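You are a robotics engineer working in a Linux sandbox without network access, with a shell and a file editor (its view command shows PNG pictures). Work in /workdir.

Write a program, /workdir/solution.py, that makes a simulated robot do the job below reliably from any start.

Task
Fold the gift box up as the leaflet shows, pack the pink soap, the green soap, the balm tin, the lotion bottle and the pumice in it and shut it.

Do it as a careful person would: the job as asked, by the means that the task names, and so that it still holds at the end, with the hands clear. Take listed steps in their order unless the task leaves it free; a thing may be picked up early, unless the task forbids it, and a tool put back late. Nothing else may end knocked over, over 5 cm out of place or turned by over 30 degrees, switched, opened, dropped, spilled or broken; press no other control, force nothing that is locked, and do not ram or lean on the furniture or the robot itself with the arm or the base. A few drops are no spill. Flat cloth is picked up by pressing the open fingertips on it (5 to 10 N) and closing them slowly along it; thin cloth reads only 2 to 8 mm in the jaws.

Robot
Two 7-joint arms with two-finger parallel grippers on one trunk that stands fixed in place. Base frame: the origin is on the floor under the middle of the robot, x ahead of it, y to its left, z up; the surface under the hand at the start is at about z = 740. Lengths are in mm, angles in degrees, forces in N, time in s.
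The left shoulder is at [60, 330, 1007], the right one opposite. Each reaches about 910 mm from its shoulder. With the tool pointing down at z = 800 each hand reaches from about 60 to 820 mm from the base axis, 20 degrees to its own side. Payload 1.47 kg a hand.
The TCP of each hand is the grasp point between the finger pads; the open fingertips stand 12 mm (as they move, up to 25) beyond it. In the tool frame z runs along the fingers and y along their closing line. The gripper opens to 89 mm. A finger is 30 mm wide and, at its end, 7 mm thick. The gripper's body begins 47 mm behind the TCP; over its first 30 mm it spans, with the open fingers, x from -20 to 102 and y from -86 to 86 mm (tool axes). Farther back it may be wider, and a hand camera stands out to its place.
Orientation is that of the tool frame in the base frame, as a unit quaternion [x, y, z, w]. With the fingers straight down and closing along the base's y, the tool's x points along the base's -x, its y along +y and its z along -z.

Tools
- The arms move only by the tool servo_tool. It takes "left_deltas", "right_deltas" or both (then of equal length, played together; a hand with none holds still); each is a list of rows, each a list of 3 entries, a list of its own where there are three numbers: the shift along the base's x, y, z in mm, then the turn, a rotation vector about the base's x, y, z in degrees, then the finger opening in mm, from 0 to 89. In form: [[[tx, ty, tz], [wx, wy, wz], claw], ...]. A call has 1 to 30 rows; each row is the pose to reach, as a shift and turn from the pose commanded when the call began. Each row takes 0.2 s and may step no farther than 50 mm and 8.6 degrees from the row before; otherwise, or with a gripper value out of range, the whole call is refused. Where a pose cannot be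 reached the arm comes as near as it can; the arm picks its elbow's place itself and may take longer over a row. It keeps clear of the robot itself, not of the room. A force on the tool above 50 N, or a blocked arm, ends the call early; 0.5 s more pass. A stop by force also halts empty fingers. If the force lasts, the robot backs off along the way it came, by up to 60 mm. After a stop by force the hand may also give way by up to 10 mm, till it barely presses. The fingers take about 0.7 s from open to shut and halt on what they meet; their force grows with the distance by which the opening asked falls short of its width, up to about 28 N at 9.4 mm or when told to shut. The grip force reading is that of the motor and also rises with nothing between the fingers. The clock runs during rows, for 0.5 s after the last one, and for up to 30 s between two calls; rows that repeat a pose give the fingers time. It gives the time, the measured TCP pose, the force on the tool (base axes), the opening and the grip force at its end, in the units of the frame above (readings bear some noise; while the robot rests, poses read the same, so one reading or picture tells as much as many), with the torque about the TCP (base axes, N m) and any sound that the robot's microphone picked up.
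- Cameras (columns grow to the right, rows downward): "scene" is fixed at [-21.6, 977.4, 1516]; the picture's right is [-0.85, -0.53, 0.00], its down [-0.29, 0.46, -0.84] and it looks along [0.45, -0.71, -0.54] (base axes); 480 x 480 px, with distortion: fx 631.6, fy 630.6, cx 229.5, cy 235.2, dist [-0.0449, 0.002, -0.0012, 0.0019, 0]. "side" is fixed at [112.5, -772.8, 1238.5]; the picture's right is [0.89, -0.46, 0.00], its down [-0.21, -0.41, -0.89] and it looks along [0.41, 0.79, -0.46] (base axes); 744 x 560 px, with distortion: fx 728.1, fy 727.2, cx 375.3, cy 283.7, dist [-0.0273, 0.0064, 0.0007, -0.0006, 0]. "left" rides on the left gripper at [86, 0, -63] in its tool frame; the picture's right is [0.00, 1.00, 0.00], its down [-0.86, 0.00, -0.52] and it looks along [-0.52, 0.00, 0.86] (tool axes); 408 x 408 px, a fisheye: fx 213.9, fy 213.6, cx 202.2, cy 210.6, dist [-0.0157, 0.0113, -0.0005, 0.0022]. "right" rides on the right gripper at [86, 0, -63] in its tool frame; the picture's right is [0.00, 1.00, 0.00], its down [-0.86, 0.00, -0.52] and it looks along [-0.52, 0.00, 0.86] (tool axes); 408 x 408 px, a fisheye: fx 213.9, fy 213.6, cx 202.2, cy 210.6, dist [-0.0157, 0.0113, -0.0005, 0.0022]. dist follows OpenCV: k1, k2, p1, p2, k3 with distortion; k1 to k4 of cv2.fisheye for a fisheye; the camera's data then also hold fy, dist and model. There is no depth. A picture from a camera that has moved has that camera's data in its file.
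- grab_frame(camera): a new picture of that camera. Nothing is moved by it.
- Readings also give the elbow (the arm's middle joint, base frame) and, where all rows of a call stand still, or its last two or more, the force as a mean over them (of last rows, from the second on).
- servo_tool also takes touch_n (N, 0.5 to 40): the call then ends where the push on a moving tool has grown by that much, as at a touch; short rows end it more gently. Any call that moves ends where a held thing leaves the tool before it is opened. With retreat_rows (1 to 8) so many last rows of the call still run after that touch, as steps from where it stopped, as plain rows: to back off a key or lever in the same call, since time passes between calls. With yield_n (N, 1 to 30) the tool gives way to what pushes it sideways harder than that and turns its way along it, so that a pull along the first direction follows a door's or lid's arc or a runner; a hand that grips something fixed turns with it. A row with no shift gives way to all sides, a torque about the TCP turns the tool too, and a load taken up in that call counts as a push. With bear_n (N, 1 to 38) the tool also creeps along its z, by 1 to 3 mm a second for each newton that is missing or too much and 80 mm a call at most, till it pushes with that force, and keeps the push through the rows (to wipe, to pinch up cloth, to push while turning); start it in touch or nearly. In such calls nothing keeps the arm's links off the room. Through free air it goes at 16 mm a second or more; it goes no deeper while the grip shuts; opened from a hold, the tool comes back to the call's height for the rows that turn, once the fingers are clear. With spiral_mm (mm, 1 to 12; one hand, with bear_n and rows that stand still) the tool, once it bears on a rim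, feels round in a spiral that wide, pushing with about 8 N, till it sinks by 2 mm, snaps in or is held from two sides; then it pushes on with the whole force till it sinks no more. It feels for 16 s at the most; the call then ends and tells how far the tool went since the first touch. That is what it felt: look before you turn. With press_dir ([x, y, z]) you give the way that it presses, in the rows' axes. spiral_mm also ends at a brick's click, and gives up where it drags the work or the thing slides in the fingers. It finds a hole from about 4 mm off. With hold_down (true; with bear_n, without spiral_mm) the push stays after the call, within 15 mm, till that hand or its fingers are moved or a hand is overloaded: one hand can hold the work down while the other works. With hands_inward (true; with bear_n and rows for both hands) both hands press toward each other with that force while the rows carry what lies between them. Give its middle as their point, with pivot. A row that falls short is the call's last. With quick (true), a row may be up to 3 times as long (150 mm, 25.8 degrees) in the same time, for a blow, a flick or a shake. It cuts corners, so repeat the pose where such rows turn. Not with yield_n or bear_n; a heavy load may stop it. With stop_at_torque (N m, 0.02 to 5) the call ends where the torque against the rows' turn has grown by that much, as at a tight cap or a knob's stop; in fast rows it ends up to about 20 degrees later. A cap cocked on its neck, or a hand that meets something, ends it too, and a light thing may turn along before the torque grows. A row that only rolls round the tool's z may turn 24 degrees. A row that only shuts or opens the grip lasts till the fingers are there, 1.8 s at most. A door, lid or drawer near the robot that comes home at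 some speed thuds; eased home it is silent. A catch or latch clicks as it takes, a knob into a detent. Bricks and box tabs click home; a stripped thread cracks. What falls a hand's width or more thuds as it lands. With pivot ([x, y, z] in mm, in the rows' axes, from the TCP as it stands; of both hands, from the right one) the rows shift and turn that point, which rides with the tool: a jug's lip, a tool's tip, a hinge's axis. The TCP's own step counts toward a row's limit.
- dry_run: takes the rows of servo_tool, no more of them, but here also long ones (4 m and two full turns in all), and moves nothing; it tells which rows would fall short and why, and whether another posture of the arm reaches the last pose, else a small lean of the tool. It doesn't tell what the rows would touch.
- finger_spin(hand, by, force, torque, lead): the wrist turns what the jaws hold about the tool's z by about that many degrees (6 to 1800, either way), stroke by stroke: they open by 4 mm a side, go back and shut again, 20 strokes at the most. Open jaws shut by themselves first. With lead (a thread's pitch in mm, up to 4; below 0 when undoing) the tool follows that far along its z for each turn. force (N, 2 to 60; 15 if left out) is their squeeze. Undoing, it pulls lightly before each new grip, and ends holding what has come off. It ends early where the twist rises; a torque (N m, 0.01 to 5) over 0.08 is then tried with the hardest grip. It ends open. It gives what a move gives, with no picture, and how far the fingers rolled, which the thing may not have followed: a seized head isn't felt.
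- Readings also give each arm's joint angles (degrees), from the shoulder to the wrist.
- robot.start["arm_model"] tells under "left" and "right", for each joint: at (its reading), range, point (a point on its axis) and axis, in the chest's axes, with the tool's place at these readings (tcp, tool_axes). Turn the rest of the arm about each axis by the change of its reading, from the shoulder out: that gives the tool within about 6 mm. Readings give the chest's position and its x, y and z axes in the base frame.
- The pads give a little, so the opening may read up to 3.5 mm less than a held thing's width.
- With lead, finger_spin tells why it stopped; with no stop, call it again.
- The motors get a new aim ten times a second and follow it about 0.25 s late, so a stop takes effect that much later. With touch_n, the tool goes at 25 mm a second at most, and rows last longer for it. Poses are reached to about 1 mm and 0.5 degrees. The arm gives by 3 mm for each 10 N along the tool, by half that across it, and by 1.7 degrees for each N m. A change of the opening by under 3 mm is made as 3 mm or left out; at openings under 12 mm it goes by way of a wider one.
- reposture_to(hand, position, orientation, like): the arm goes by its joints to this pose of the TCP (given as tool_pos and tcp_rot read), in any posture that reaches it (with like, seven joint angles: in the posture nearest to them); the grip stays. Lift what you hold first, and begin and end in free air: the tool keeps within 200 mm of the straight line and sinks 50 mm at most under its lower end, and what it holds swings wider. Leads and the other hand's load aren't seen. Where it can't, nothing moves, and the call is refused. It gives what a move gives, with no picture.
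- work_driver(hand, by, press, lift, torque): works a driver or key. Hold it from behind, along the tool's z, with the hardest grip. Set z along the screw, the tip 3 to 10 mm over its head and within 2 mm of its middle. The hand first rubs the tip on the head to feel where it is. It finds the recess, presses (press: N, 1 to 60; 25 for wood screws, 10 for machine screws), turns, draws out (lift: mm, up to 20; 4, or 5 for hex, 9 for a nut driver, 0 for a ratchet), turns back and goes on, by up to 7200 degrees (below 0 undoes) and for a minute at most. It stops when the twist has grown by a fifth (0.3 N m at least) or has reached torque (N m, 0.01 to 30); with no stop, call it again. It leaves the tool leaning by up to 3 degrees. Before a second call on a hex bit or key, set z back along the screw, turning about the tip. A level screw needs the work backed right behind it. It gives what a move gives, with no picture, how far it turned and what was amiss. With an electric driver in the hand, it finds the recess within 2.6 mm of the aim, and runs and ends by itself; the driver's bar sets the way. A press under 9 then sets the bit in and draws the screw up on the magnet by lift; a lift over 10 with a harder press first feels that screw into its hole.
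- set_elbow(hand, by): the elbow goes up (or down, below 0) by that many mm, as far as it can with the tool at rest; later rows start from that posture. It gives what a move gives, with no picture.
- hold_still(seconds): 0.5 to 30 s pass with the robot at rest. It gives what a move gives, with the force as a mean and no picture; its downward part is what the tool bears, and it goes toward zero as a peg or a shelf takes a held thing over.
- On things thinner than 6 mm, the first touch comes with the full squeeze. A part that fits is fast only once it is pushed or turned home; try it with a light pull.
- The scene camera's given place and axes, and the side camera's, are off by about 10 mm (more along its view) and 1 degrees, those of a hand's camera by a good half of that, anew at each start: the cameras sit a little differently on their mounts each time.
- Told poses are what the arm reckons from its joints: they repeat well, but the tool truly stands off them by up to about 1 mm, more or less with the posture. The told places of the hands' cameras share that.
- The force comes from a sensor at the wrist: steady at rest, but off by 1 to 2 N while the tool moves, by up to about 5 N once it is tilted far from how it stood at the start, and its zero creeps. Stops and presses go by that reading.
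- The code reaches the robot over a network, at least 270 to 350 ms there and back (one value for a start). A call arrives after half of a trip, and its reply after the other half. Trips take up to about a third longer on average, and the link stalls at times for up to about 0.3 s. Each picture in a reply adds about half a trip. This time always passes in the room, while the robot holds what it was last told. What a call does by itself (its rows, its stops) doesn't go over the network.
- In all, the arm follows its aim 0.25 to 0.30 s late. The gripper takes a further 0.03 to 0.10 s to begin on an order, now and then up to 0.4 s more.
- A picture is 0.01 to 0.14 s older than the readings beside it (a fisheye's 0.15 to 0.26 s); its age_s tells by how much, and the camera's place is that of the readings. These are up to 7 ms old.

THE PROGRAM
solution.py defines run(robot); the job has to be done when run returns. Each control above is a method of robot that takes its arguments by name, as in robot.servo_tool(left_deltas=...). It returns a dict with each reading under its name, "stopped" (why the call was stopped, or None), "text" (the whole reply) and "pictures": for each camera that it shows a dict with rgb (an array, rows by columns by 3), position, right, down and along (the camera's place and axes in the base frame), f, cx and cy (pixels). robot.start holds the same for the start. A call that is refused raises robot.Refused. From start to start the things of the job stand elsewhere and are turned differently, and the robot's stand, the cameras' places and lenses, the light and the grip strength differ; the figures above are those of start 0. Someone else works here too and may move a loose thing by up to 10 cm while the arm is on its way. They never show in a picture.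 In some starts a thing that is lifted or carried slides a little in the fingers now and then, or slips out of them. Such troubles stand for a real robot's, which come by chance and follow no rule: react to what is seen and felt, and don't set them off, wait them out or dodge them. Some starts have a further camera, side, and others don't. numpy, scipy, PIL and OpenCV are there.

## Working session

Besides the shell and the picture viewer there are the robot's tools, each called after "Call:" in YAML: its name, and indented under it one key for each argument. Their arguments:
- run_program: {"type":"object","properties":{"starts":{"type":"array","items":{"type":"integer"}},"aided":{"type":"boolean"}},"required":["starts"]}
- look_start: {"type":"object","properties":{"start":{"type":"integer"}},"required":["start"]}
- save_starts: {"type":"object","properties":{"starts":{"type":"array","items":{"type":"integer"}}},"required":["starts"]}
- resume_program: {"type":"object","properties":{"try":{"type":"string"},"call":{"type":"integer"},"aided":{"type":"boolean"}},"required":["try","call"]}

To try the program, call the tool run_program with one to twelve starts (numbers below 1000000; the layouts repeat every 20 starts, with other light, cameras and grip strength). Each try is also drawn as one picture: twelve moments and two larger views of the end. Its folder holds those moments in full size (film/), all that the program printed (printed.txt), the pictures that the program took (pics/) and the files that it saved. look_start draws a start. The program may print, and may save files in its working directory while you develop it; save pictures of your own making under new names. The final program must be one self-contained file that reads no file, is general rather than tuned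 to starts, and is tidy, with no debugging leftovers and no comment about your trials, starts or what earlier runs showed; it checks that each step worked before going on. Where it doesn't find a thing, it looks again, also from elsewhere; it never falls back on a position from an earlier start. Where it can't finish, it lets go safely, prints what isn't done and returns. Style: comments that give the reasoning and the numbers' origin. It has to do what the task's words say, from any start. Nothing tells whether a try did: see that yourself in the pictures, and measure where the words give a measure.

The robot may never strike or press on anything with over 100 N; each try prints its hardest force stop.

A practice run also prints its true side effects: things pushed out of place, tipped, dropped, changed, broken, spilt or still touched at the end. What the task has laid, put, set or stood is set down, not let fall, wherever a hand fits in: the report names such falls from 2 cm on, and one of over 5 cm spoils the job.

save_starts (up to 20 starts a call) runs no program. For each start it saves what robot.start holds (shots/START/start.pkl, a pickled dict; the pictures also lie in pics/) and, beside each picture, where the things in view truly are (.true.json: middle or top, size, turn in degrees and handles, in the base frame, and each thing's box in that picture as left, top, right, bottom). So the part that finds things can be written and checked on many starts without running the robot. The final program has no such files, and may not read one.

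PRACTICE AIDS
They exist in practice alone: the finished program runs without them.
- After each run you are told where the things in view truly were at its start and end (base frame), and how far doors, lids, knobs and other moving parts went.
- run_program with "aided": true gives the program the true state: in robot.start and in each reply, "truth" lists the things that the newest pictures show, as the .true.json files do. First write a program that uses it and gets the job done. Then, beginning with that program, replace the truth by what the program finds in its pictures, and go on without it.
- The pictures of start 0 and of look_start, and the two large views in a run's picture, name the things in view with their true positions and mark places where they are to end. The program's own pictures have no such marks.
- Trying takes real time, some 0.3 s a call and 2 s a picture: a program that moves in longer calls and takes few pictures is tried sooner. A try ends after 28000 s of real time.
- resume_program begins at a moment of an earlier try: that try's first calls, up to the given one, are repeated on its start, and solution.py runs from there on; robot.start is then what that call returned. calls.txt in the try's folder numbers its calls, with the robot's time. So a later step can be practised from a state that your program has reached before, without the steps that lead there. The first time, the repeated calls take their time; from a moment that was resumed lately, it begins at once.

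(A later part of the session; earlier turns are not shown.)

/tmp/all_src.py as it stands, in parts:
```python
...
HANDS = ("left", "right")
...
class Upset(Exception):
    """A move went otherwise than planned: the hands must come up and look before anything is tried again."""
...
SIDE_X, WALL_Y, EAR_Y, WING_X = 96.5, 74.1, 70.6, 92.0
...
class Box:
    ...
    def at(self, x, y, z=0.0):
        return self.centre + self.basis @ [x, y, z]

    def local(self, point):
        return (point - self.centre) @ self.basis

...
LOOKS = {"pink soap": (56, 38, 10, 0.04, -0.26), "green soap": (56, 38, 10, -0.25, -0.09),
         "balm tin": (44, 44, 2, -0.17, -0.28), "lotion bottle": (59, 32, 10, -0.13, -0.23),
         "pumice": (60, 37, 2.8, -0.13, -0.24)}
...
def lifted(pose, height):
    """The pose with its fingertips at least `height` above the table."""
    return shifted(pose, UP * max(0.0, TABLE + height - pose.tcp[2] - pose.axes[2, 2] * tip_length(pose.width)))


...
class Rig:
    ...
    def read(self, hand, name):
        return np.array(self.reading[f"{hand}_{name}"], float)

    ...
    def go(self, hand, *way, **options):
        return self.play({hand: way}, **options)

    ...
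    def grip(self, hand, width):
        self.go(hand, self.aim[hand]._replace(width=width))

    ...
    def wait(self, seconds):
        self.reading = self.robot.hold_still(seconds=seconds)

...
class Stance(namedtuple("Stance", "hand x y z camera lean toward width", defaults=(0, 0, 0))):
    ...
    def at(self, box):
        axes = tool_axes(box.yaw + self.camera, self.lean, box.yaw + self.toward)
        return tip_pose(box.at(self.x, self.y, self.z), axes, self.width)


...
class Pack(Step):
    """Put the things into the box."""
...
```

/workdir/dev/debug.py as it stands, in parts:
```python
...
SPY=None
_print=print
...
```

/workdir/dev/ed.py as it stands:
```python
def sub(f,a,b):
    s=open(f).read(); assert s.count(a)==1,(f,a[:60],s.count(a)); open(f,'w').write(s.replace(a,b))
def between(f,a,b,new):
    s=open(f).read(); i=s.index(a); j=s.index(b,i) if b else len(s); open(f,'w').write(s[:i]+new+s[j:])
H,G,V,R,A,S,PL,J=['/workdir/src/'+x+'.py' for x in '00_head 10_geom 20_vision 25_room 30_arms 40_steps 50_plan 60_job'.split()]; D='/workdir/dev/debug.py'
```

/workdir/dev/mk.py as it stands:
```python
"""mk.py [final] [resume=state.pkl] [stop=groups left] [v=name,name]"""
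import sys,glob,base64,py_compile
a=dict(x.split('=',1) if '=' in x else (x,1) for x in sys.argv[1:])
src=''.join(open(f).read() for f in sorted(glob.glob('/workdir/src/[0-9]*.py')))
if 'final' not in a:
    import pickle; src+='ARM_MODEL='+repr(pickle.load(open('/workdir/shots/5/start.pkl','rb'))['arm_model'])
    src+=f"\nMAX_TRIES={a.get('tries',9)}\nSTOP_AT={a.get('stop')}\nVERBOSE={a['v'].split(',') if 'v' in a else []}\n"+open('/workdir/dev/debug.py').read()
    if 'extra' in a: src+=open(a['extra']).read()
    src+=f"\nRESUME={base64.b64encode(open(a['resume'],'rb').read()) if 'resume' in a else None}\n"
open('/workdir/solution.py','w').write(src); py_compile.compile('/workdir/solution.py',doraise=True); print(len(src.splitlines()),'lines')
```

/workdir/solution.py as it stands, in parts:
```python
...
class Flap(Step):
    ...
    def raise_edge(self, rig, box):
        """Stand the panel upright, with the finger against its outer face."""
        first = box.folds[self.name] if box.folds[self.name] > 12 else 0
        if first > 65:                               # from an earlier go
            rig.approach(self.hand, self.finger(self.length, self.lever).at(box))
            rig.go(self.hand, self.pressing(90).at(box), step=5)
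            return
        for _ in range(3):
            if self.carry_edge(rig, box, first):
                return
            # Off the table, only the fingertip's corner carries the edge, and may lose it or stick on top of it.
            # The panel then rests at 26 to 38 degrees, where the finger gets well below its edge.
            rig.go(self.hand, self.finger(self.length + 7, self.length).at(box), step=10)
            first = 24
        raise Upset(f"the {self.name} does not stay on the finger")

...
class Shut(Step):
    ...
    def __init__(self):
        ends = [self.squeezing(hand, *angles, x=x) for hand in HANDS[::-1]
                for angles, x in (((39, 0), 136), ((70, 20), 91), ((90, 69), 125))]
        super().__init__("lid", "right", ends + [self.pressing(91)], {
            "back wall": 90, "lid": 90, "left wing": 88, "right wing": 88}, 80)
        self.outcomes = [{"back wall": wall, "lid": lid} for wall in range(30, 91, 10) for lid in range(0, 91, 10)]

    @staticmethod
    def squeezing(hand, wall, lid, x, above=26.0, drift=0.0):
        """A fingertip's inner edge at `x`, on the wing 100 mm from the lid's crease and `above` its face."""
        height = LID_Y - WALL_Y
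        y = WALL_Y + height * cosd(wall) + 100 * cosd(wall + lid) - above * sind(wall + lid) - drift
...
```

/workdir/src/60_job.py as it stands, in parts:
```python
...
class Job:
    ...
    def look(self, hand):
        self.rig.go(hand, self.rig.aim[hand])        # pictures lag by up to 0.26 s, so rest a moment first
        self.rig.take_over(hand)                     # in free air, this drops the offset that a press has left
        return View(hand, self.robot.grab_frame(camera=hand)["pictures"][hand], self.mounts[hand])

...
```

Call:
run_program:
  starts: [27,50,31,32,34,35,37,39]
  aided: true

```text
start 27: the program ran to its end; ended at 1253 s after 566 calls; force stops 0; side effects: none; picture: runs/067_start27/film.png
truly, at the start (base frame, mm): gift box middle [484.0, 152.0, 741.0], turned -110.0 degrees; pink soap middle [591.0, -130.0, 759.0], turned 179.0 degrees; gift box inside top [486.0, 152.0, 743.0], turned -110.0 degrees; green soap middle [470.0, -208.0, 759.0], turned 179.0 degrees; balm tin middle [472.0, -123.0, 758.0], turned 179.0 degrees; lotion bottle middle [585.0, -209.0, 759.0], turned 179.0 degrees; pumice middle [579.0, -289.0, 759.0], turned 179.0 degrees; gift box right side middle [443.0, 39.0, 741.0], turned to 0.0 degrees (shut 90.0, open 0.0); gift box front wall middle [392.0, 185.0, 741.0], turned to -0.0 degrees (shut 90.0, open 0.0); gift box right front ear middle [349.0, 73.0, 741.0], turned to -0.0 degrees (shut 90.0, open 0.0); gift box back wall middle [576.0, 119.0, 741.0], turned to -0.0 degrees (shut 90.0, open 0.0); gift box wall top middle [366.0, 195.0, 741.0], turned to -0.0 degrees (shut 90.0, open 0.0); gift box right back ear middle [535.0, 6.0, 741.0], turned to 0.0 degrees (shut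 90.0, open 0.0); gift box fittings board middle [520.0, -219.0, 744.0], turned 179.0 degrees; gift box inner wall middle [341.0, 204.0, 741.0], turned to -0.0 degrees (shut 90.0, open 0.0); gift box left side middle [525.0, 266.0, 741.0], turned to 0.0 degrees (shut 90.0, open 0.0)
truly, at the end (base frame, mm): gift box middle [450.0, 128.0, 741.0], turned -97.0 degrees; pink soap middle [434.0, 189.0, 753.0], turned -8.0 degrees; gift box inside top [451.0, 128.0, 743.0], turned -97.0 degrees; green soap middle [429.0, 135.0, 753.0], turned -7.0 degrees; balm tin middle [491.0, 173.0, 752.0], turned -99.0 degrees; lotion bottle middle [478.0, 82.0, 753.0], turned -98.0 degrees; pumice middle [420.0, 79.0, 753.0], turned -7.0 degrees; gift box left lid wing middle [463.0, 220.0, 770.0], turned to 87.8 degrees (shut 90.0, open 0.0); gift box left side middle [462.0, 224.0, 766.0], turned to 89.8 degrees (shut 90.0, open 0.0); gift box right lid wing middle [440.0, 36.0, 770.0], turned to 87.7 degrees (shut 90.0, open 0.0); gift box right back ear middle [510.0, 50.0, 766.0], turned to 91.4 degrees (shut 90.0, open 0.0); gift box right side middle [437.0, 32.0, 766.0], turned to 89.2 degrees (shut 90.0, open 0.0); gift box left back ear middle [528.0, 188.0, 766.0], turned to 92.4 degrees (shut 90.0, open 0.0); gift box lid middle [454.0, 127.0, 788.0], turned to 90.3 degrees (shut 90.0, open 0.0); gift box left front ear middle [388.0, 204.0, 766.0], turned to 89.6 degrees (shut 90.0, open 0.0); gift box back wall middle [523.0, 118.0, 766.0], turned to 90.5 degrees (shut 90.0, open 0.0)
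truly, parts that move: gift box right side turns from 90 (shut) to 0 (open) degrees: 0 at the start, 0 to 139.5 on the way, 89.2 at the end; gift box front wall turns from 90 (shut) to 0 (open) degrees: -0 at the start, -0.1 to 90.7 on the way, 89.5 at the end; gift box right front ear turns from 90 (shut) to 0 (open) degrees: -0 at the start, -10.3 to 156.7 on the way, 89.6 at the end; gift box back wall turns from 90 (shut) to 0 (open) degrees: -0 at the start, -0.4 to 90.6 on the way, 90.5 at the end; gift box wall top turns from 90 (shut) to 0 (open) degrees: -0 at the start, -0 to 81.9 on the way, 79.7 at the end; gift box right back ear turns from 90 (shut) to 0 (open) degrees: 0 at the start, -10.3 to 159.8 on the way, 91.4 at the end; gift box inner wall turns from 90 (shut) to 0 (open) degrees: -0 at the start, -0 to 132.5 on the way, 99.3 at the end; gift box left side turns from 90 (shut) to 0 (open) degrees: 0 at the start, 0 to 139.9 on the way, 89.8 at the end

start 50: the program ran to its end; ended at 1283 s after 563 calls; force stops 0; side effects: none; picture: runs/067_start50/film.png
truly, at the start (base frame, mm): gift box middle [479.0, 269.0, 741.0], turned -53.0 degrees; pink soap middle [522.0, -214.0, 759.0], turned 21.0 degrees; gift box inside top [481.0, 271.0, 743.0], turned -53.0 degrees; green soap middle [605.0, -96.0, 759.0], turned 21.0 degrees; balm tin middle [636.0, -175.0, 758.0], turned 21.0 degrees; lotion bottle middle [498.0, -137.0, 759.0], turned 21.0 degrees; pumice middle [474.0, -61.0, 759.0], turned 21.0 degrees; gift box right back ear middle [630.0, 232.0, 741.0], turned to 0.0 degrees (shut 90.0, open 0.0); gift box right lid wing middle [701.0, 298.0, 741.0], turned to 0.0 degrees (shut 90.0, open 0.0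); gift box back wall middle [558.0, 328.0, 741.0], turned to -0.0 degrees (shut 90.0, open 0.0); gift box right side middle [552.0, 173.0, 741.0], turned to 0.0 degrees (shut 90.0, open 0.0); gift box lid middle [632.0, 384.0, 741.0], turned to -0.0 degrees (shut 90.0, open 0.0); gift box fittings board middle [555.0, -105.0, 744.0], turned 21.0 degrees; gift box right front ear middle [472.0, 113.0, 741.0], turned to -0.0 degrees (shut 90.0, open 0.0); gift box lid flap middle [703.0, 437.0, 741.0], turned to 0.0 degrees (shut 90.0, open 0.0); gift box left back ear middle [485.0, 424.0, 741.0], turned to 0.0 degrees (shut 90.0, open 0.0)
truly, at the end (base frame, mm): gift box middle [430.0, 182.0, 741.0], turned -86.0 degrees; pink soap middle [404.0, 240.0, 753.0], turned -177.0 degrees; gift box inside top [431.0, 182.0, 743.0], turned -86.0 degrees; green soap middle [408.0, 185.0, 753.0], turned -177.0 degrees; balm tin middle [463.0, 236.0, 752.0], turned 128.0 degrees; lotion bottle middle [467.0, 161.0, 753.0], turned 93.0 degrees; pumice middle [412.0, 130.0, 753.0], turned -177.0 degrees; gift box right lid wing middle [437.0, 89.0, 770.0], turned to 87.7 degrees (shut 90.0, open 0.0); gift box left lid wing middle [426.0, 274.0, 770.0], turned to 87.7 degrees (shut 90.0, open 0.0); gift box right side middle [436.0, 85.0, 766.0], turned to 89.2 degrees (shut 90.0, open 0.0); gift box left side middle [424.0, 278.0, 766.0], turned to 89.6 degrees (shut 90.0, open 0.0); gift box left back ear middle [494.0, 256.0, 766.0], turned to 93.7 degrees (shut 90.0, open 0.0); gift box right back ear middle [503.0, 116.0, 766.0], turned to 93.2 degrees (shut 90.0, open 0.0); gift box lid middle [434.0, 182.0, 789.0], turned to 90.2 degrees (shut 90.0, open 0.0); gift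 box right front ear middle [363.0, 110.0, 766.0], turned to 89.6 degrees (shut 90.0, open 0.0); gift box back wall middle [503.0, 186.0, 766.0], turned to 90.6 degrees (shut 90.0, open 0.0)
truly, parts that move: gift box right back ear turns from 90 (shut) to 0 (open) degrees: 0 at the start, -9.4 to 162.4 on the way, 93.2 at the end; gift box right lid wing turns from 90 (shut) to 0 (open) degrees: 0 at the start, 0 to 94.1 on the way, 87.7 at the end; gift box back wall turns from 90 (shut) to 0 (open) degrees: -0 at the start, -0.2 to 90.6 on the way, 90.6 at the end; gift box right side turns from 90 (shut) to 0 (open) degrees: 0 at the start, 0 to 139 on the way, 89.2 at the end; gift box lid turns from 90 (shut) to 0 (open) degrees: -0 at the start, -0.2 to 90.2 on the way, 90.2 at the end; gift box right front ear turns from 90 (shut) to 0 (open) degrees: -0 at the start, -9.4 to 159.1 on the way, 89.6 at the end; gift box lid flap turns from 90 (shut) to 0 (open) degrees: 0 at the start, 0 to 172 on the way, 103 at the end; gift box left back ear turns from 90 (shut) to 0 (open) degrees: 0 at the start, -9.1 to 163.9 on the way, 93.7 at the end

start 31: the program ran to its end; ended at 1180 s after 555 calls; force stops 0; side effects: none; picture: runs/067_start31/film.png
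truly, at the start (base frame, mm): gift box middle [366.0, 291.0, 741.0], turned -63.0 degrees; pink soap middle [335.0, -36.0, 759.0], turned -73.0 degrees; gift box inside top [367.0, 292.0, 743.0], turned -63.0 degrees; green soap middle [446.0, -128.0, 759.0], turned -73.0 degrees; balm tin middle [364.0, -153.0, 758.0], turned -73.0 degrees; lotion bottle middle [413.0, -18.0, 759.0], turned -73.0 degrees; pumice middle [491.0, 0.0, 759.0], turned -73.0 degrees; gift box right side middle [420.0, 183.0, 741.0], turned to 0.0 degrees (shut 90.0, open 0.0); gift box fittings board middle [441.0, -77.0, 744.0], turned -73.0 degrees; gift box right back ear middle [507.0, 227.0, 741.0], turned to 0.0 degrees (shut 90.0, open 0.0); gift box right front ear middle [331.0, 138.0, 741.0], turned to -0.0 degrees (shut 90.0, open 0.0); gift box back wall middle [454.0, 335.0, 741.0], turned to -0.0 degrees (shut 90.0, open 0.0); gift box front wall middle [278.0, 247.0, 741.0], turned to -0.0 degrees (shut 90.0, open 0.0); gift box wall top middle [254.0, 234.0, 741.0], turned to -0.0 degrees (shut 90.0, open 0.0); gift box right lid wing middle [589.0, 280.0, 741.0], turned to 0.0 degrees (shut 90.0, open 0.0); gift box inner wall middle [230.0, 222.0, 741.0], turned to -0.0 degrees (shut 90.0, open 0.0)
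truly, at the end (base frame, mm): gift box middle [353.0, 217.0, 741.0], turned -86.0 degrees; pink soap middle [323.0, 273.0, 753.0], turned 4.0 degrees; gift box inside top [354.0, 217.0, 743.0], turned -86.0 degrees; green soap middle [328.0, 218.0, 753.0], turned 4.0 degrees; balm tin middle [381.0, 268.0, 752.0], turned 21.0 degrees; lotion bottle middle [391.0, 179.0, 753.0], turned -86.0 degrees; pumice middle [334.0, 161.0, 753.0], turned 4.0 degrees; gift box right lid wing middle [361.0, 124.0, 771.0], turned to 87.6 degrees (shut 90.0, open 0.0); gift box left lid wing middle [348.0, 309.0, 771.0], turned to 87.7 degrees (shut 90.0, open 0.0); gift box right side middle [359.0, 120.0, 766.0], turned to 89.2 degrees (shut 90.0, open 0.0); gift box left side middle [346.0, 313.0, 766.0], turned to 89.4 degrees (shut 90.0, open 0.0); gift box left back ear middle [416.0, 291.0, 766.0], turned to 94.2 degrees (shut 90.0, open 0.0); gift box right back ear middle [426.0, 152.0, 766.0], turned to 93.7 degrees (shut 90.0, open 0.0); gift box lid middle [357.0, 217.0, 789.0], turned to 89.6 degrees (shut 90.0, open 0.0); gift box right front ear middle [287.0, 144.0, 766.0], turned to 89.6 degrees (shut 90.0, open 0.0); gift box back wall middle [426.0, 222.0, 766.0], turned to 90.6 degrees (shut 90.0, open 0.0)
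truly, parts that move: gift box right side turns from 90 (shut) to 0 (open) degrees: 0 at the start, 0 to 139.5 on the way, 89.2 at the end; gift box right back ear turns from 90 (shut) to 0 (open) degrees: 0 at the start, -10.4 to 166.1 on the way, 93.7 at the end; gift box right front ear turns from 90 (shut) to 0 (open) degrees: -0 at the start, -10.4 to 157.1 on the way, 89.6 at the end; gift box back wall turns from 90 (shut) to 0 (open) degrees: -0 at the start, -0.2 to 90.6 on the way, 90.6 at the end; gift box front wall turns from 90 (shut) to 0 (open) degrees: -0 at the start, -0.2 to 90.7 on the way, 89.5 at the end; gift box wall top turns from 90 (shut) to 0 (open) degrees: -0 at the start, -0 to 81 on the way, 79.3 at the end; gift box right lid wing turns from 90 (shut) to 0 (open) degrees: 0 at the start, 0 to 94 on the way, 87.6 at the end; gift box inner wall turns from 90 (shut) to 0 (open) degrees: -0 at the start, -0 to 123.3 on the way, 99.7 at the end

start 32: the program ran to its end; ended at 1164 s after 526 calls; force stops 0; side effects: none; picture: runs/067_start32/film.png
truly, at the start (base frame, mm): gift box middle [462.0, 222.0, 741.0], turned 17.0 degrees; pink soap middle [602.0, -85.0, 759.0], turned -147.0 degrees; gift box inside top [461.0, 224.0, 743.0], turned 17.0 degrees; green soap middle [544.0, -218.0, 759.0], turned -147.0 degrees; balm tin middle [498.0, -146.0, 758.0], turned -147.0 degrees; lotion bottle middle [641.0, -155.0, 759.0], turned -147.0 degrees; pumice middle [680.0, -225.0, 759.0], turned -147.0 degrees; gift box left side middle [346.0, 187.0, 741.0], turned to 0.0 degrees (shut 90.0, open 0.0); gift box front wall middle [490.0, 128.0, 741.0], turned to -0.0 degrees (shut 90.0, open 0.0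); gift box left front ear middle [375.0, 92.0, 741.0], turned to -0.0 degrees (shut 90.0, open 0.0); gift box wall top middle [498.0, 102.0, 741.0], turned to -0.0 degrees (shut 90.0, open 0.0); gift box back wall middle [433.0, 316.0, 741.0], turned to -0.0 degrees (shut 90.0, open 0.0); gift box inner wall middle [506.0, 76.0, 741.0], turned to -0.0 degrees (shut 90.0, open 0.0); gift box left back ear middle [318.0, 281.0, 741.0], turned to 0.0 degrees (shut 90.0, open 0.0); gift box right side middle [577.0, 257.0, 741.0], turned to 0.0 degrees (shut 90.0, open 0.0); gift box right front ear middle [606.0, 162.0, 741.0], turned to -0.0 degrees (shut 90.0, open 0.0)
truly, at the end (base frame, mm): gift box middle [370.0, 157.0, 741.0], turned -87.0 degrees; pink soap middle [343.0, 215.0, 753.0], turned 2.0 degrees; gift box inside top [372.0, 157.0, 743.0], turned -87.0 degrees; green soap middle [345.0, 159.0, 753.0], turned 3.0 degrees; balm tin middle [400.0, 209.0, 752.0], turned -39.0 degrees; lotion bottle middle [406.0, 121.0, 753.0], turned -88.0 degrees; pumice middle [348.0, 103.0, 753.0], turned 4.0 degrees; gift box right lid wing middle [377.0, 64.0, 771.0], turned to 87.6 degrees (shut 90.0, open 0.0); gift box left lid wing middle [366.0, 250.0, 771.0], turned to 87.6 degrees (shut 90.0, open 0.0); gift box right side middle [376.0, 60.0, 766.0], turned to 89.1 degrees (shut 90.0, open 0.0); gift box left side middle [364.0, 254.0, 766.0], turned to 89.1 degrees (shut 90.0, open 0.0); gift box left back ear middle [434.0, 231.0, 766.0], turned to 95.1 degrees (shut 90.0, open 0.0); gift box right back ear middle [442.0, 91.0, 766.0], turned to 94.8 degrees (shut 90.0, open 0.0); gift box lid middle [374.0, 157.0, 789.0], turned to 89.4 degrees (shut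 90.0, open 0.0); gift box right front ear middle [303.0, 85.0, 766.0], turned to 89.6 degrees (shut 90.0, open 0.0); gift box back wall middle [444.0, 161.0, 766.0], turned to 90.7 degrees (shut 90.0, open 0.0)
truly, parts that move: gift box left side turns from 90 (shut) to 0 (open) degrees: 0 at the start, 0 to 138.8 on the way, 89.1 at the end; gift box front wall turns from 90 (shut) to 0 (open) degrees: -0 at the start, -0.1 to 90.7 on the way, 89.5 at the end; gift box left front ear turns from 90 (shut) to 0 (open) degrees: -0 at the start, -9 to 159.6 on the way, 89.6 at the end; gift box wall top turns from 90 (shut) to 0 (open) degrees: -0 at the start, -0 to 82.2 on the way, 80.4 at the end; gift box back wall turns from 90 (shut) to 0 (open) degrees: -0 at the start, -0.3 to 90.7 on the way, 90.7 at the end; gift box inner wall turns from 90 (shut) to 0 (open) degrees: -0 at the start, -0 to 126.4 on the way, 98.6 at the end; gift box left back ear turns from 90 (shut) to 0 (open) degrees: 0 at the start, -8.9 to 165.9 on the way, 95.1 at the end; gift box right side turns from 90 (shut) to 0 (open) degrees: 0 at the start, 0 to 138.6 on the way, 89.1 at the end

start 34: the program ran to its end; ended at 1135 s after 519 calls; force stops 0; side effects: none; picture: runs/067_start34/film.png
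truly, at the start (base frame, mm): gift box middle [475.0, 157.0, 741.0], turned -17.0 degrees; pink soap middle [526.0, -119.0, 759.0], turned -155.0 degrees; gift box inside top [476.0, 159.0, 743.0], turned -17.0 degrees; green soap middle [452.0, -242.0, 759.0], turned -155.0 degrees; balm tin middle [416.0, -165.0, 758.0], turned -155.0 degrees; lotion bottle middle [556.0, -193.0, 759.0], turned -155.0 degrees; pumice middle [585.0, -268.0, 759.0], turned -155.0 degrees; gift box front wall middle [447.0, 63.0, 741.0], turned to -0.0 degrees (shut 90.0, open 0.0); gift box wall top middle [439.0, 37.0, 741.0], turned to -0.0 degrees (shut 90.0, open 0.0); gift box inner wall middle [431.0, 11.0, 741.0], turned to -0.0 degrees (shut 90.0, open 0.0); gift box left front ear middle [331.0, 97.0, 741.0], turned to -0.0 degrees (shut 90.0, open 0.0); gift box right front ear middle [561.0, 27.0, 741.0], turned to -0.0 degrees (shut 90.0, open 0.0); gift box left side middle [360.0, 192.0, 741.0], turned to 0.0 degrees (shut 90.0, open 0.0); gift box right side middle [591.0, 122.0, 741.0], turned to 0.0 degrees (shut 90.0, open 0.0); gift box back wall middle [504.0, 251.0, 741.0], turned to -0.0 degrees (shut 90.0, open 0.0); gift box left back ear middle [388.0, 286.0, 741.0], turned to 0.0 degrees (shut 90.0, open 0.0)
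truly, at the end (base frame, mm): gift box middle [342.0, 156.0, 741.0], turned -85.0 degrees; pink soap middle [312.0, 208.0, 753.0], turned 5.0 degrees; gift box inside top [343.0, 156.0, 743.0], turned -85.0 degrees; green soap middle [315.0, 156.0, 753.0], turned 6.0 degrees; balm tin middle [370.0, 207.0, 752.0], turned -60.0 degrees; lotion bottle middle [380.0, 118.0, 753.0], turned -85.0 degrees; pumice middle [323.0, 101.0, 753.0], turned 5.0 degrees; gift box right lid wing middle [351.0, 63.0, 771.0], turned to 87.6 degrees (shut 90.0, open 0.0); gift box right side middle [350.0, 59.0, 766.0], turned to 89.1 degrees (shut 90.0, open 0.0); gift box left lid wing middle [335.0, 248.0, 771.0], turned to 87.6 degrees (shut 90.0, open 0.0); gift box left side middle [333.0, 252.0, 766.0], turned to 89.1 degrees (shut 90.0, open 0.0); gift box left back ear middle [404.0, 231.0, 766.0], turned to 93.5 degrees (shut 90.0, open 0.0); gift box right back ear middle [417.0, 92.0, 766.0], turned to 92.8 degrees (shut 90.0, open 0.0); gift box lid middle [346.0, 156.0, 789.0], turned to 89.6 degrees (shut 90.0, open 0.0); gift box right front ear middle [277.0, 82.0, 766.0], turned to 89.6 degrees (shut 90.0, open 0.0); gift box back wall middle [415.0, 162.0, 766.0], turned to 90.6 degrees (shut 90.0, open 0.0)
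truly, parts that move: gift box front wall turns from 90 (shut) to 0 (open) degrees: -0 at the start, -0 to 90.6 on the way, 89.5 at the end; gift box wall top turns from 90 (shut) to 0 (open) degrees: -0 at the start, -0 to 81.9 on the way, 80.3 at the end; gift box inner wall turns from 90 (shut) to 0 (open) degrees: -0 at the start, -0 to 121.4 on the way, 98.7 at the end; gift box left front ear turns from 90 (shut) to 0 (open) degrees: -0 at the start, -9.1 to 160.1 on the way, 89.6 at the end; gift box right front ear turns from 90 (shut) to 0 (open) degrees: -0 at the start, -9 to 157.9 on the way, 89.6 at the end; gift box left side turns from 90 (shut) to 0 (open) degrees: 0 at the start, 0 to 138.9 on the way, 89.1 at the end; gift box right side turns from 90 (shut) to 0 (open) degrees: 0 at the start, 0 to 138.9 on the way, 89.1 at the end; gift box back wall turns from 90 (shut) to 0 (open) degrees: -0 at the start, -0.2 to 90.6 on the way, 90.6 at the end

start 35: the program ran to its end; ended at 1200 s after 564 calls; force stops 0; side effects: none; picture: runs/067_start35/film.png
truly, at the start (base frame, mm): gift box middle [431.0, 297.0, 741.0], turned -91.0 degrees; pink soap middle [332.0, -74.0, 759.0], turned -57.0 degrees; gift box inside top [433.0, 297.0, 743.0], turned -91.0 degrees; green soap middle [464.0, -131.0, 759.0], turned -57.0 degrees; balm tin middle [393.0, -177.0, 758.0], turned -57.0 degrees; lotion bottle middle [402.0, -34.0, 759.0], turned -57.0 degrees; pumice middle [472.0, 5.0, 759.0], turned -57.0 degrees; gift box back wall middle [529.0, 295.0, 741.0], turned to -0.0 degrees (shut 90.0, open 0.0); gift box fittings board middle [446.0, -84.0, 744.0], turned -57.0 degrees; gift box right side middle [428.0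, 177.0, 741.0], turned to 0.0 degrees (shut 90.0, open 0.0); gift box front wall middle [333.0, 300.0, 741.0], turned to -0.0 degrees (shut 90.0, open 0.0); gift box right back ear middle [526.0, 175.0, 741.0], turned to 0.0 degrees (shut 90.0, open 0.0); gift box left side middle [434.0, 418.0, 741.0], turned to 0.0 degrees (shut 90.0, open 0.0); gift box wall top middle [305.0, 300.0, 741.0], turned to -0.0 degrees (shut 90.0, open 0.0); gift box left back ear middle [532.0, 415.0, 741.0], turned to 0.0 degrees (shut 90.0, open 0.0); gift box right front ear middle [328.0, 179.0, 741.0], turned to -0.0 degrees (shut 90.0, open 0.0)
truly, at the end (base frame, mm): gift box middle [339.0, 205.0, 741.0], turned -87.0 degrees; pink soap middle [311.0, 262.0, 753.0], turned 3.0 degrees; gift box inside top [341.0, 205.0, 743.0], turned -87.0 degrees; green soap middle [313.0, 209.0, 753.0], turned 2.0 degrees; balm tin middle [371.0, 258.0, 752.0], turned 35.0 degrees; lotion bottle middle [375.0, 169.0, 753.0], turned -88.0 degrees; pumice middle [316.0, 153.0, 753.0], turned 2.0 degrees; gift box right lid wing middle [345.0, 112.0, 771.0], turned to 87.7 degrees (shut 90.0, open 0.0); gift box left lid wing middle [336.0, 298.0, 771.0], turned to 87.6 degrees (shut 90.0, open 0.0); gift box right side middle [344.0, 108.0, 766.0], turned to 89.3 degrees (shut 90.0, open 0.0); gift box left side middle [335.0, 302.0, 766.0], turned to 89.1 degrees (shut 90.0, open 0.0); gift box left back ear middle [404.0, 278.0, 766.0], turned to 95.0 degrees (shut 90.0, open 0.0); gift box right back ear middle [411.0, 138.0, 766.0], turned to 94.6 degrees (shut 90.0, open 0.0); gift box lid middle [344.0, 205.0, 789.0], turned to 89.4 degrees (shut 90.0, open 0.0); gift box right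 front ear middle [272.0, 134.0, 766.0], turned to 89.6 degrees (shut 90.0, open 0.0); gift box left front ear middle [265.0, 269.0, 766.0], turned to 89.6 degrees (shut 90.0, open 0.0)
truly, parts that move: gift box back wall turns from 90 (shut) to 0 (open) degrees: -0 at the start, -0.2 to 90.7 on the way, 90.7 at the end; gift box right side turns from 90 (shut) to 0 (open) degrees: 0 at the start, 0 to 138.6 on the way, 89.3 at the end; gift box front wall turns from 90 (shut) to 0 (open) degrees: -0 at the start, -0.2 to 90.7 on the way, 89.4 at the end; gift box right back ear turns from 90 (shut) to 0 (open) degrees: 0 at the start, -8.5 to 163.8 on the way, 94.6 at the end; gift box left side turns from 90 (shut) to 0 (open) degrees: 0 at the start, 0 to 139.6 on the way, 89.1 at the end; gift box wall top turns from 90 (shut) to 0 (open) degrees: -0 at the start, -0 to 83.4 on the way, 82.1 at the end; gift box left back ear turns from 90 (shut) to 0 (open) degrees: 0 at the start, -10.5 to 165.9 on the way, 95 at the end; gift box right front ear turns from 90 (shut) to 0 (open) degrees: -0 at the start, -8.5 to 154.9 on the way, 89.6 at the end
[481] trying again: stopped in row 8 (right hand): the held thing left the tool; the comma

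start 37: the program ran to its end; ended at 1127 s after 521 calls; force stops 0; side effects: none; picture: runs/067_start37/film.png
truly, at the start (base frame, mm): gift box middle [427.0, 86.0, 741.0], turned -62.0 degrees; pink soap middle [407.0, -176.0, 759.0], turned -109.0 degrees; gift box inside top [428.0, 87.0, 743.0], turned -62.0 degrees; green soap middle [443.0, -316.0, 759.0], turned -109.0 degrees; balm tin middle [363.0, -288.0, 758.0], turned -109.0 degrees; lotion bottle middle [481.0, -207.0, 759.0], turned -109.0 degrees; pumice middle [555.0, -238.0, 759.0], turned -109.0 degrees; gift box right side middle [483.0, -20.0, 741.0], turned to 0.0 degrees (shut 90.0, open 0.0); gift box back wall middle [514.0, 132.0, 741.0], turned to -0.0 degrees (shut 90.0, open 0.0); gift box right back ear middle [569.0, 26.0, 741.0], turned to 0.0 degrees (shut 90.0, open 0.0); gift box front wall middle [340.0, 40.0, 741.0], turned to -0.0 degrees (shut 90.0, open 0.0); gift box right front ear middle [395.0, -67.0, 741.0], turned to -0.0 degrees (shut 90.0, open 0.0); gift box wall top middle [316.0, 28.0, 741.0], turned to -0.0 degrees (shut 90.0, open 0.0); gift box fittings board middle [469.0, -272.0, 744.0], turned -109.0 degrees; gift box inner wall middle [292.0, 15.0, 741.0], turned to -0.0 degrees (shut 90.0, open 0.0); gift box left side middle [370.0, 193.0, 741.0], turned to 0.0 degrees (shut 90.0, open 0.0)
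truly, at the end (base frame, mm): gift box middle [363.0, 138.0, 741.0], turned -85.0 degrees; pink soap middle [334.0, 197.0, 753.0], turned 4.0 degrees; gift box inside top [365.0, 139.0, 743.0], turned -85.0 degrees; green soap middle [336.0, 142.0, 753.0], turned 4.0 degrees; balm tin middle [393.0, 193.0, 752.0], turned 0.0 degrees; lotion bottle middle [398.0, 102.0, 753.0], turned -86.0 degrees; pumice middle [342.0, 86.0, 753.0], turned 4.0 degrees; gift box right lid wing middle [372.0, 46.0, 771.0], turned to 87.6 degrees (shut 90.0, open 0.0); gift box left lid wing middle [357.0, 231.0, 771.0], turned to 87.7 degrees (shut 90.0, open 0.0); gift box right side middle [370.0, 42.0, 766.0], turned to 89.2 degrees (shut 90.0, open 0.0); gift box left side middle [355.0, 235.0, 766.0], turned to 89.2 degrees (shut 90.0, open 0.0); gift box left back ear middle [426.0, 214.0, 766.0], turned to 93.5 degrees (shut 90.0, open 0.0); gift box right back ear middle [437.0, 74.0, 766.0], turned to 93.8 degrees (shut 90.0, open 0.0); gift box lid middle [367.0, 139.0, 789.0], turned to 89.7 degrees (shut 90.0, open 0.0); gift box right front ear middle [297.0, 66.0, 766.0], turned to 89.6 degrees (shut 90.0, open 0.0); gift box back wall middle [436.0, 144.0, 766.0], turned to 90.6 degrees (shut 90.0, open 0.0)
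truly, parts that move: gift box right side turns from 90 (shut) to 0 (open) degrees: 0 at the start, 0 to 139.1 on the way, 89.2 at the end; gift box back wall turns from 90 (shut) to 0 (open) degrees: -0 at the start, -0.4 to 90.6 on the way, 90.6 at the end; gift box right back ear turns from 90 (shut) to 0 (open) degrees: 0 at the start, -9.4 to 163.2 on the way, 93.8 at the end; gift box front wall turns from 90 (shut) to 0 (open) degrees: -0 at the start, -0.2 to 90.7 on the way, 89.5 at the end; gift box right front ear turns from 90 (shut) to 0 (open) degrees: -0 at the start, -9.4 to 158.2 on the way, 89.6 at the end; gift box wall top turns from 90 (shut) to 0 (open) degrees: -0 at the start, -0 to 82.4 on the way, 80.7 at the end; gift box inner wall turns from 90 (shut) to 0 (open) degrees: -0 at the start, -0 to 122.9 on the way, 98.3 at the end; gift box left side turns from 90 (shut) to 0 (open) degrees: 0 at the start, 0 to 138.2 on the way, 89.2 at the end

start 39: the program ran to its end; ended at 1174 s after 533 calls; force stops 0; side effects: none; picture: runs/067_start39/film.png
truly, at the start (base frame, mm): gift box middle [452.0, 239.0, 741.0], turned -118.0 degrees; pink soap middle [603.0, -172.0, 759.0], turned 135.0 degrees; gift box inside top [454.0, 238.0, 743.0], turned -118.0 degrees; green soap middle [461.0, -144.0, 759.0], turned 135.0 degrees; balm tin middle [521.0, -83.0, 758.0], turned 135.0 degrees; lotion bottle middle [542.0, -225.0, 759.0], turned 135.0 degrees; pumice middle [482.0, -278.0, 759.0], turned 135.0 degrees; gift box back wall middle [539.0, 193.0, 741.0], turned to -0.0 degrees (shut 90.0, open 0.0); gift box fittings board middle [489.0, -186.0, 744.0], turned 135.0 degrees; gift box right side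 middle [396.0, 132.0, 741.0], turned to 0.0 degrees (shut 90.0, open 0.0); gift box left side middle [508.0, 346.0, 741.0], turned to 0.0 degrees (shut 90.0, open 0.0); gift box right back ear middle [483.0, 87.0, 741.0], turned to 0.0 degrees (shut 90.0, open 0.0); gift box front wall middle [365.0, 284.0, 741.0], turned to -0.0 degrees (shut 90.0, open 0.0); gift box left back ear middle [595.0, 300.0, 741.0], turned to 0.0 degrees (shut 90.0, open 0.0); gift box lid middle [621.0, 150.0, 741.0], turned to 0.0 degrees (shut 90.0, open 0.0); gift box wall top middle [341.0, 297.0, 741.0], turned to -0.0 degrees (shut 90.0, open 0.0)
truly, at the end (base frame, mm): gift box middle [341.0, 184.0, 741.0], turned -98.0 degrees; pink soap middle [327.0, 244.0, 753.0], turned 172.0 degrees; gift box inside top [343.0, 184.0, 743.0], turned -98.0 degrees; green soap middle [318.0, 191.0, 753.0], turned 172.0 degrees; balm tin middle [386.0, 229.0, 752.0], turned -144.0 degrees; lotion bottle middle [373.0, 156.0, 753.0], turned 82.0 degrees; pumice middle [310.0, 135.0, 753.0], turned 172.0 degrees; gift box left lid wing middle [356.0, 276.0, 771.0], turned to 87.7 degrees (shut 90.0, open 0.0); gift box left side middle [355.0, 280.0, 766.0], turned to 89.2 degrees (shut 90.0, open 0.0); gift box right lid wing middle [330.0, 92.0, 771.0], turned to 87.7 degrees (shut 90.0, open 0.0); gift box right back ear middle [401.0, 105.0, 766.0], turned to 92.2 degrees (shut 90.0, open 0.0); gift box right side middle [328.0, 88.0, 766.0], turned to 89.2 degrees (shut 90.0, open 0.0); gift box left back ear middle [420.0, 244.0, 766.0], turned to 93.1 degrees (shut 90.0, open 0.0); gift box lid middle [346.0, 184.0, 789.0], turned to 90.0 degrees (shut 90.0, open 0.0); gift box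 left front ear middle [281.0, 261.0, 766.0], turned to 89.6 degrees (shut 90.0, open 0.0); gift box back wall middle [415.0, 174.0, 766.0], turned to 90.5 degrees (shut 90.0, open 0.0)
truly, parts that move: gift box back wall turns from 90 (shut) to 0 (open) degrees: -0 at the start, -0.5 to 90.6 on the way, 90.5 at the end; gift box right side turns from 90 (shut) to 0 (open) degrees: 0 at the start, 0 to 139.1 on the way, 89.2 at the end; gift box left side turns from 90 (shut) to 0 (open) degrees: 0 at the start, 0 to 139.1 on the way, 89.2 at the end; gift box right back ear turns from 90 (shut) to 0 (open) degrees: 0 at the start, -9.6 to 160.1 on the way, 92.2 at the end; gift box front wall turns from 90 (shut) to 0 (open) degrees: -0 at the start, -0.2 to 90.6 on the way, 89.5 at the end; gift box left back ear turns from 90 (shut) to 0 (open) degrees: 0 at the start, -9.5 to 163.5 on the way, 93.1 at the end; gift box lid turns from 90 (shut) to 0 (open) degrees: 0 at the start, -0.3 to 90 on the way, 90 at the end; gift box wall top turns from 90 (shut) to 0 (open) degrees: -0 at the start, -0 to 81.8 on the way, 79.7 at the end
```

View /workdir/runs/067_start35/film.png

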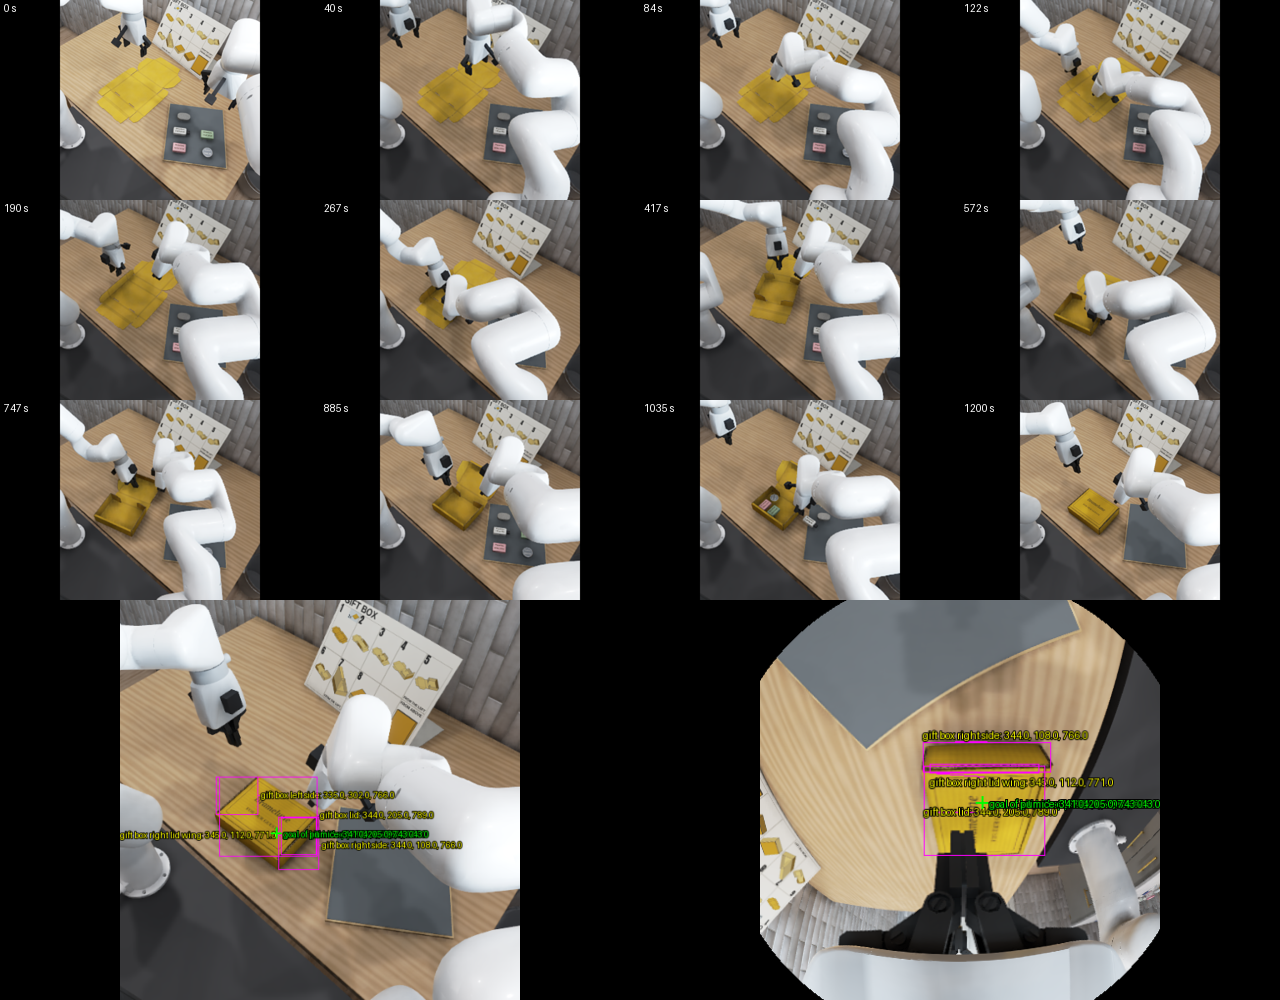

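```bash
cd /workdir; for f in runs/0[5-6]*/log.txt; do if grep -q "step packing" $f; then echo -n "$(dirname $f | cut -c6-):$(grep -c 'trying again.*left the tool' $f),$(grep -c 'no longer where' $f),$(grep -c 'did not go down' $f),$(grep -c 'not done' $f) "; fi; done; echo; grep -A1 -B3 "trying again.*left the tool" runs/0[5-6]*/log.txt | grep -E "at upset|grip" | sed -E 's/l tip [^|]*\|//' | cut -c1-170
```

```text
052_start10:0,2,0,0 052_start12:0,0,0,0 052_start5:0,2,0,0 052_start7:0,0,0,0 053_start11:0,1,0,0 053_start14:0,0,0,0 053_start15:0,0,0,0 053_start16:0,0,0,0 053_start17:0,0,0,0 056_start18:0,0,0,0 056_start19:1,0,0,0 056_start20:0,0,0,0 056_start22:0,0,0,0 056_start28:1,0,0,0 056_start30:0,0,0,0 056_start33:0,1,0,0 061_start21:1,0,0,1 061_start36:0,0,0,0 061_start38:0,0,0,0 061_start40:0,0,0,0 061_start49:0,0,0,0 061_start53:0,0,0,0 064_start23:1,0,0,0 064_start24:0,1,0,0 064_start25:0,0,0,0 064_start26:0,0,0,0 064_start41:0,1,0,0 064_start62:0,0,0,0 064_start68:0,1,0,0 064_start69:0,1,0,0 067_start27:0,0,0,0 067_start31:0,0,0,0 067_start32:0,0,0,0 067_start34:0,0,0,0 067_start35:1,0,0,0 067_start37:0,0,0,0 067_start39:0,0,0,0 067_start50:0,0,0,0 
runs/056_start19/log.txt-[421 886s]    grip 28 r tip [311.3 126.5   9.2] F [-0.9  0.5  1.8] w 38.1 e25
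runs/056_start19/log.txt-[423 889s]   at upset  r tip [225.   32.1  44. ] F [-0.6  0.2  1.1] w 27.5 e6
runs/056_start28/log.txt-[389 850s]    grip 28 r tip [474.5  50.9  10.4] F [-0.4  0.   0.6] w 38.0 e14
runs/056_start28/log.txt-[391 856s]   at upset  r tip [171.4 -26.8  56.4] F [ 0.1 -0.3  0. ] w 28.0 e1
runs/061_start21/log.txt-[434 919s]    grip 28 r tip [371.5  -1.7   9.1] F [ 0.3 -1.  -0.4] w 37.9 e7
runs/061_start21/log.txt-[436 922s]   at upset  r tip [370.8  -2.5  44.2] F [ 0.8 -0.6 -0.5] w 27.6 e4
runs/064_start23/log.txt-[527 1116s]    grip 27 r tip [404.8  51.4  10.3] F [ 0.6 -0.  -0.5] w 37.9 e4
runs/064_start23/log.txt-[529 1120s]   at upset  r tip [170.8 -20.9  55.1] F [ 0.3 -0.  -0.7] w 26.8 e31
runs/067_start35/log.txt-[479 1028s]    grip 22 r tip [239.4  24.8  10.6] F [0.4 0.1 0.5] w 32.0 e11
runs/067_start35/log.txt-[481 1032s]   at upset  r tip [136.2  35.3  72. ] F [0.5 0.6 0.4] w 22.1 e10
```

```bash
cd /workdir; python3 - <<'EOF'
exec(open('dev/ed.py').read())
sub(S,'''        if first > 65:                               # from an earlier go
''','''        if first > 65:                               # it stands already, and only has to go farther
''')
sub(S,'''        self.outcomes = [{"back wall": wall, "lid": lid} for wall in range(30, 91, 10) for lid in range(0, 91, 10)]
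''','''        self.outcomes = [{"back wall": wall, "lid": lid} for wall in range(30, 91, 10) for lid in range(0, 91, 10)]
        self.outcomes += [{**self.folds, side + " wing": 44} for side in HANDS]      # shut, with that wing outside

    def done(self, box):
        return super().done(box) and min(box.folds[side + " wing"] for side in HANDS) > 70
''')
EOF
ls runs/067_start35/ runs/067_start37 | grep state | tr '\n' ' '; grep -n "step packing" runs/067_start3[57]/log.txt
cat > dev/x6.py <<'EOF'

DROPS=DROPLIST
_put=Pack.put
def put(self,job,name,taken,stack):
    if not DROPS or name not in DROPS: return _put(self,job,name,taken,stack)
    x=DROPS.pop(name)
    rig,box=job.rig,job.box
    slot=self.SLOTS[name]._replace(width=rig.aim['right'].width)
    beside,low=slot._replace(x=SIDE_X+75).at(box),45
    rig.go('right',lifted(taken,low),step=15)
    rig.go('right',lifted(beside,low),lifted(beside,72),lifted(slot._replace(x=x).at(box),72),step=25)
    rig.grip('right',LOOKS[name][1]+6); rig.wait(1); rig.grip('right',LOOKS[name][1]-10)
    job.look('right'); t=SPY.T.get(name)
    _print('dropped',name,x,t and (job.box.local(np.array(t['centre'],float)).round().tolist(),{k:v for k,v in t.items() if k in('yaw','tilt','size')}))
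    raise Upset('test drop')
Pack.put=put
EOF
```

```text
state_031.pkl state_073.pkl state_086.pkl state_139.pkl state_173.pkl state_186.pkl state_250.pkl state_265.pkl state_328.pkl state_370.pkl state_386.pkl state_414.pkl state_432.pkl state_450.pkl state_468.pkl state_483.pkl state_503.pkl state_520.pkl state_532.pkl state_029.pkl state_063.pkl state_079.pkl state_133.pkl state_167.pkl state_233.pkl state_247.pkl state_317.pkl state_358.pkl state_386.pkl state_405.pkl state_423.pkl state_441.pkl state_459.pkl state_477.pkl state_489.pkl runs/067_start35/log.txt:306:[414 892s]   step packing right
runs/067_start37/log.txt:299:[386 834s]   step packing right
```

```bash
cd /workdir; sed "s/DROPLIST/{'pink soap':118,'green soap':104,'balm tin':90,'lotion bottle':100,'pumice':100}/" dev/x6.py > dev/x6a.py; python3 dev/mk.py v=all tries=4 resume=runs/067_start37/state_386.pkl extra=dev/x6a.py
```

```text
1769 lines
```

Call:
resume_program:
  try: "067_start37"
  call: 386
  aided: true

```text
start 37: the program ran to its end; ended at 945 s after 57 calls; force stops 0; side effects: gb rose soap was dropped, not set down; pink soap was let fall 6 cm into its place; picture: runs/068_start37/film.png
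truly, at the start (base frame, mm): gift box middle [427.0, 86.0, 741.0], turned -62.0 degrees; pink soap middle [407.0, -176.0, 759.0], turned -109.0 degrees; gift box inside top [428.0, 87.0, 743.0], turned -62.0 degrees; green soap middle [443.0, -316.0, 759.0], turned -109.0 degrees; balm tin middle [363.0, -288.0, 758.0], turned -109.0 degrees; lotion bottle middle [481.0, -207.0, 759.0], turned -109.0 degrees; pumice middle [555.0, -238.0, 759.0], turned -109.0 degrees; gift box right side middle [483.0, -20.0, 741.0], turned to 0.0 degrees (shut 90.0, open 0.0); gift box back wall middle [514.0, 132.0, 741.0], turned to -0.0 degrees (shut 90.0, open 0.0); gift box right back ear middle [569.0, 26.0, 741.0], turned to 0.0 degrees (shut 90.0, open 0.0); gift box front wall middle [340.0, 40.0, 741.0], turned to -0.0 degrees (shut 90.0, open 0.0); gift box right front ear middle [395.0, -67.0, 741.0], turned to -0.0 degrees (shut 90.0, open 0.0); gift box wall top middle [316.0, 28.0, 741.0], turned to -0.0 degrees (shut 90.0, open 0.0); gift box fittings board middle [469.0, -272.0, 744.0], turned -109.0 degrees; gift box inner wall middle [292.0, 15.0, 741.0], turned to -0.0 degrees (shut 90.0, open 0.0); gift box left side middle [370.0, 193.0, 741.0], turned to 0.0 degrees (shut 90.0, open 0.0)
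truly, at the end (base frame, mm): gift box middle [388.0, 138.0, 741.0], turned -85.0 degrees; pink soap middle [377.0, 10.0, 759.0], turned 12.0 degrees; gift box inside top [389.0, 138.0, 743.0], turned -85.0 degrees; green soap middle [443.0, -316.0, 759.0], turned -109.0 degrees; balm tin middle [363.0, -288.0, 758.0], turned -109.0 degrees; lotion bottle middle [481.0, -207.0, 759.0], turned -109.0 degrees; pumice middle [555.0, -238.0, 759.0], turned -109.0 degrees; gift box left lid wing middle [534.0, 257.0, 830.0], turned to 43.3 degrees (shut 90.0, open 0.0); gift box left side middle [379.0, 235.0, 766.0], turned to 89.1 degrees (shut 90.0, open 0.0); gift box left back ear middle [450.0, 214.0, 766.0], turned to 93.3 degrees (shut 90.0, open 0.0); gift box lid flap middle [585.0, 156.0, 876.0], turned to 103.2 degrees (shut 90.0, open 0.0); gift box lid middle [549.0, 153.0, 819.0], turned to 0.2 degrees (shut 90.0, open 0.0); gift box left front ear middle [311.0, 199.0, 766.0], turned to 89.6 degrees (shut 90.0, open 0.0); gift box back wall middle [480.0, 147.0, 757.0], turned to 41.1 degrees (shut 90.0, open 0.0); gift box wall top middle [317.0, 132.0, 790.0], turned to 80.8 degrees (shut 90.0, open 0.0); gift box inner wall middle [321.0, 132.0, 767.0], turned to 98.3 degrees (shut 90.0, open 0.0)
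truly, parts that move: gift box right side turns from 90 (shut) to 0 (open) degrees: 0 at the start, 0 to 139.1 on the way, 88.7 at the end; gift box back wall turns from 90 (shut) to 0 (open) degrees: -0 at the start, -0.4 to 86.3 on the way, 41.1 at the end; gift box right back ear turns from 90 (shut) to 0 (open) degrees: 0 at the start, -9.4 to 163.2 on the way, 94.1 at the end; gift box front wall turns from 90 (shut) to 0 (open) degrees: -0 at the start, -0.2 to 90.7 on the way, 89.5 at the end; gift box right front ear turns from 90 (shut) to 0 (open) degrees: -0 at the start, -9.4 to 158.2 on the way, 89.6 at the end; gift box wall top turns from 90 (shut) to 0 (open) degrees: -0 at the start, -0 to 82.4 on the way, 80.8 at the end; gift box inner wall turns from 90 (shut) to 0 (open) degrees: -0 at the start, -0 to 122.9 on the way, 98.3 at the end; gift box left side turns from 90 (shut) to 0 (open) degrees: 0 at the start, 0 to 138.2 on the way, 89.1 at the end
dropped pink soap 118 ([131.0, -19.0, 19.0], {'size': [56.0, 38.0, 20.0], 'yaw': 12.0, 'tilt': 90})
[418] trying again: test drop
[441] not done: packing, lid (the pink soap was not found)
```

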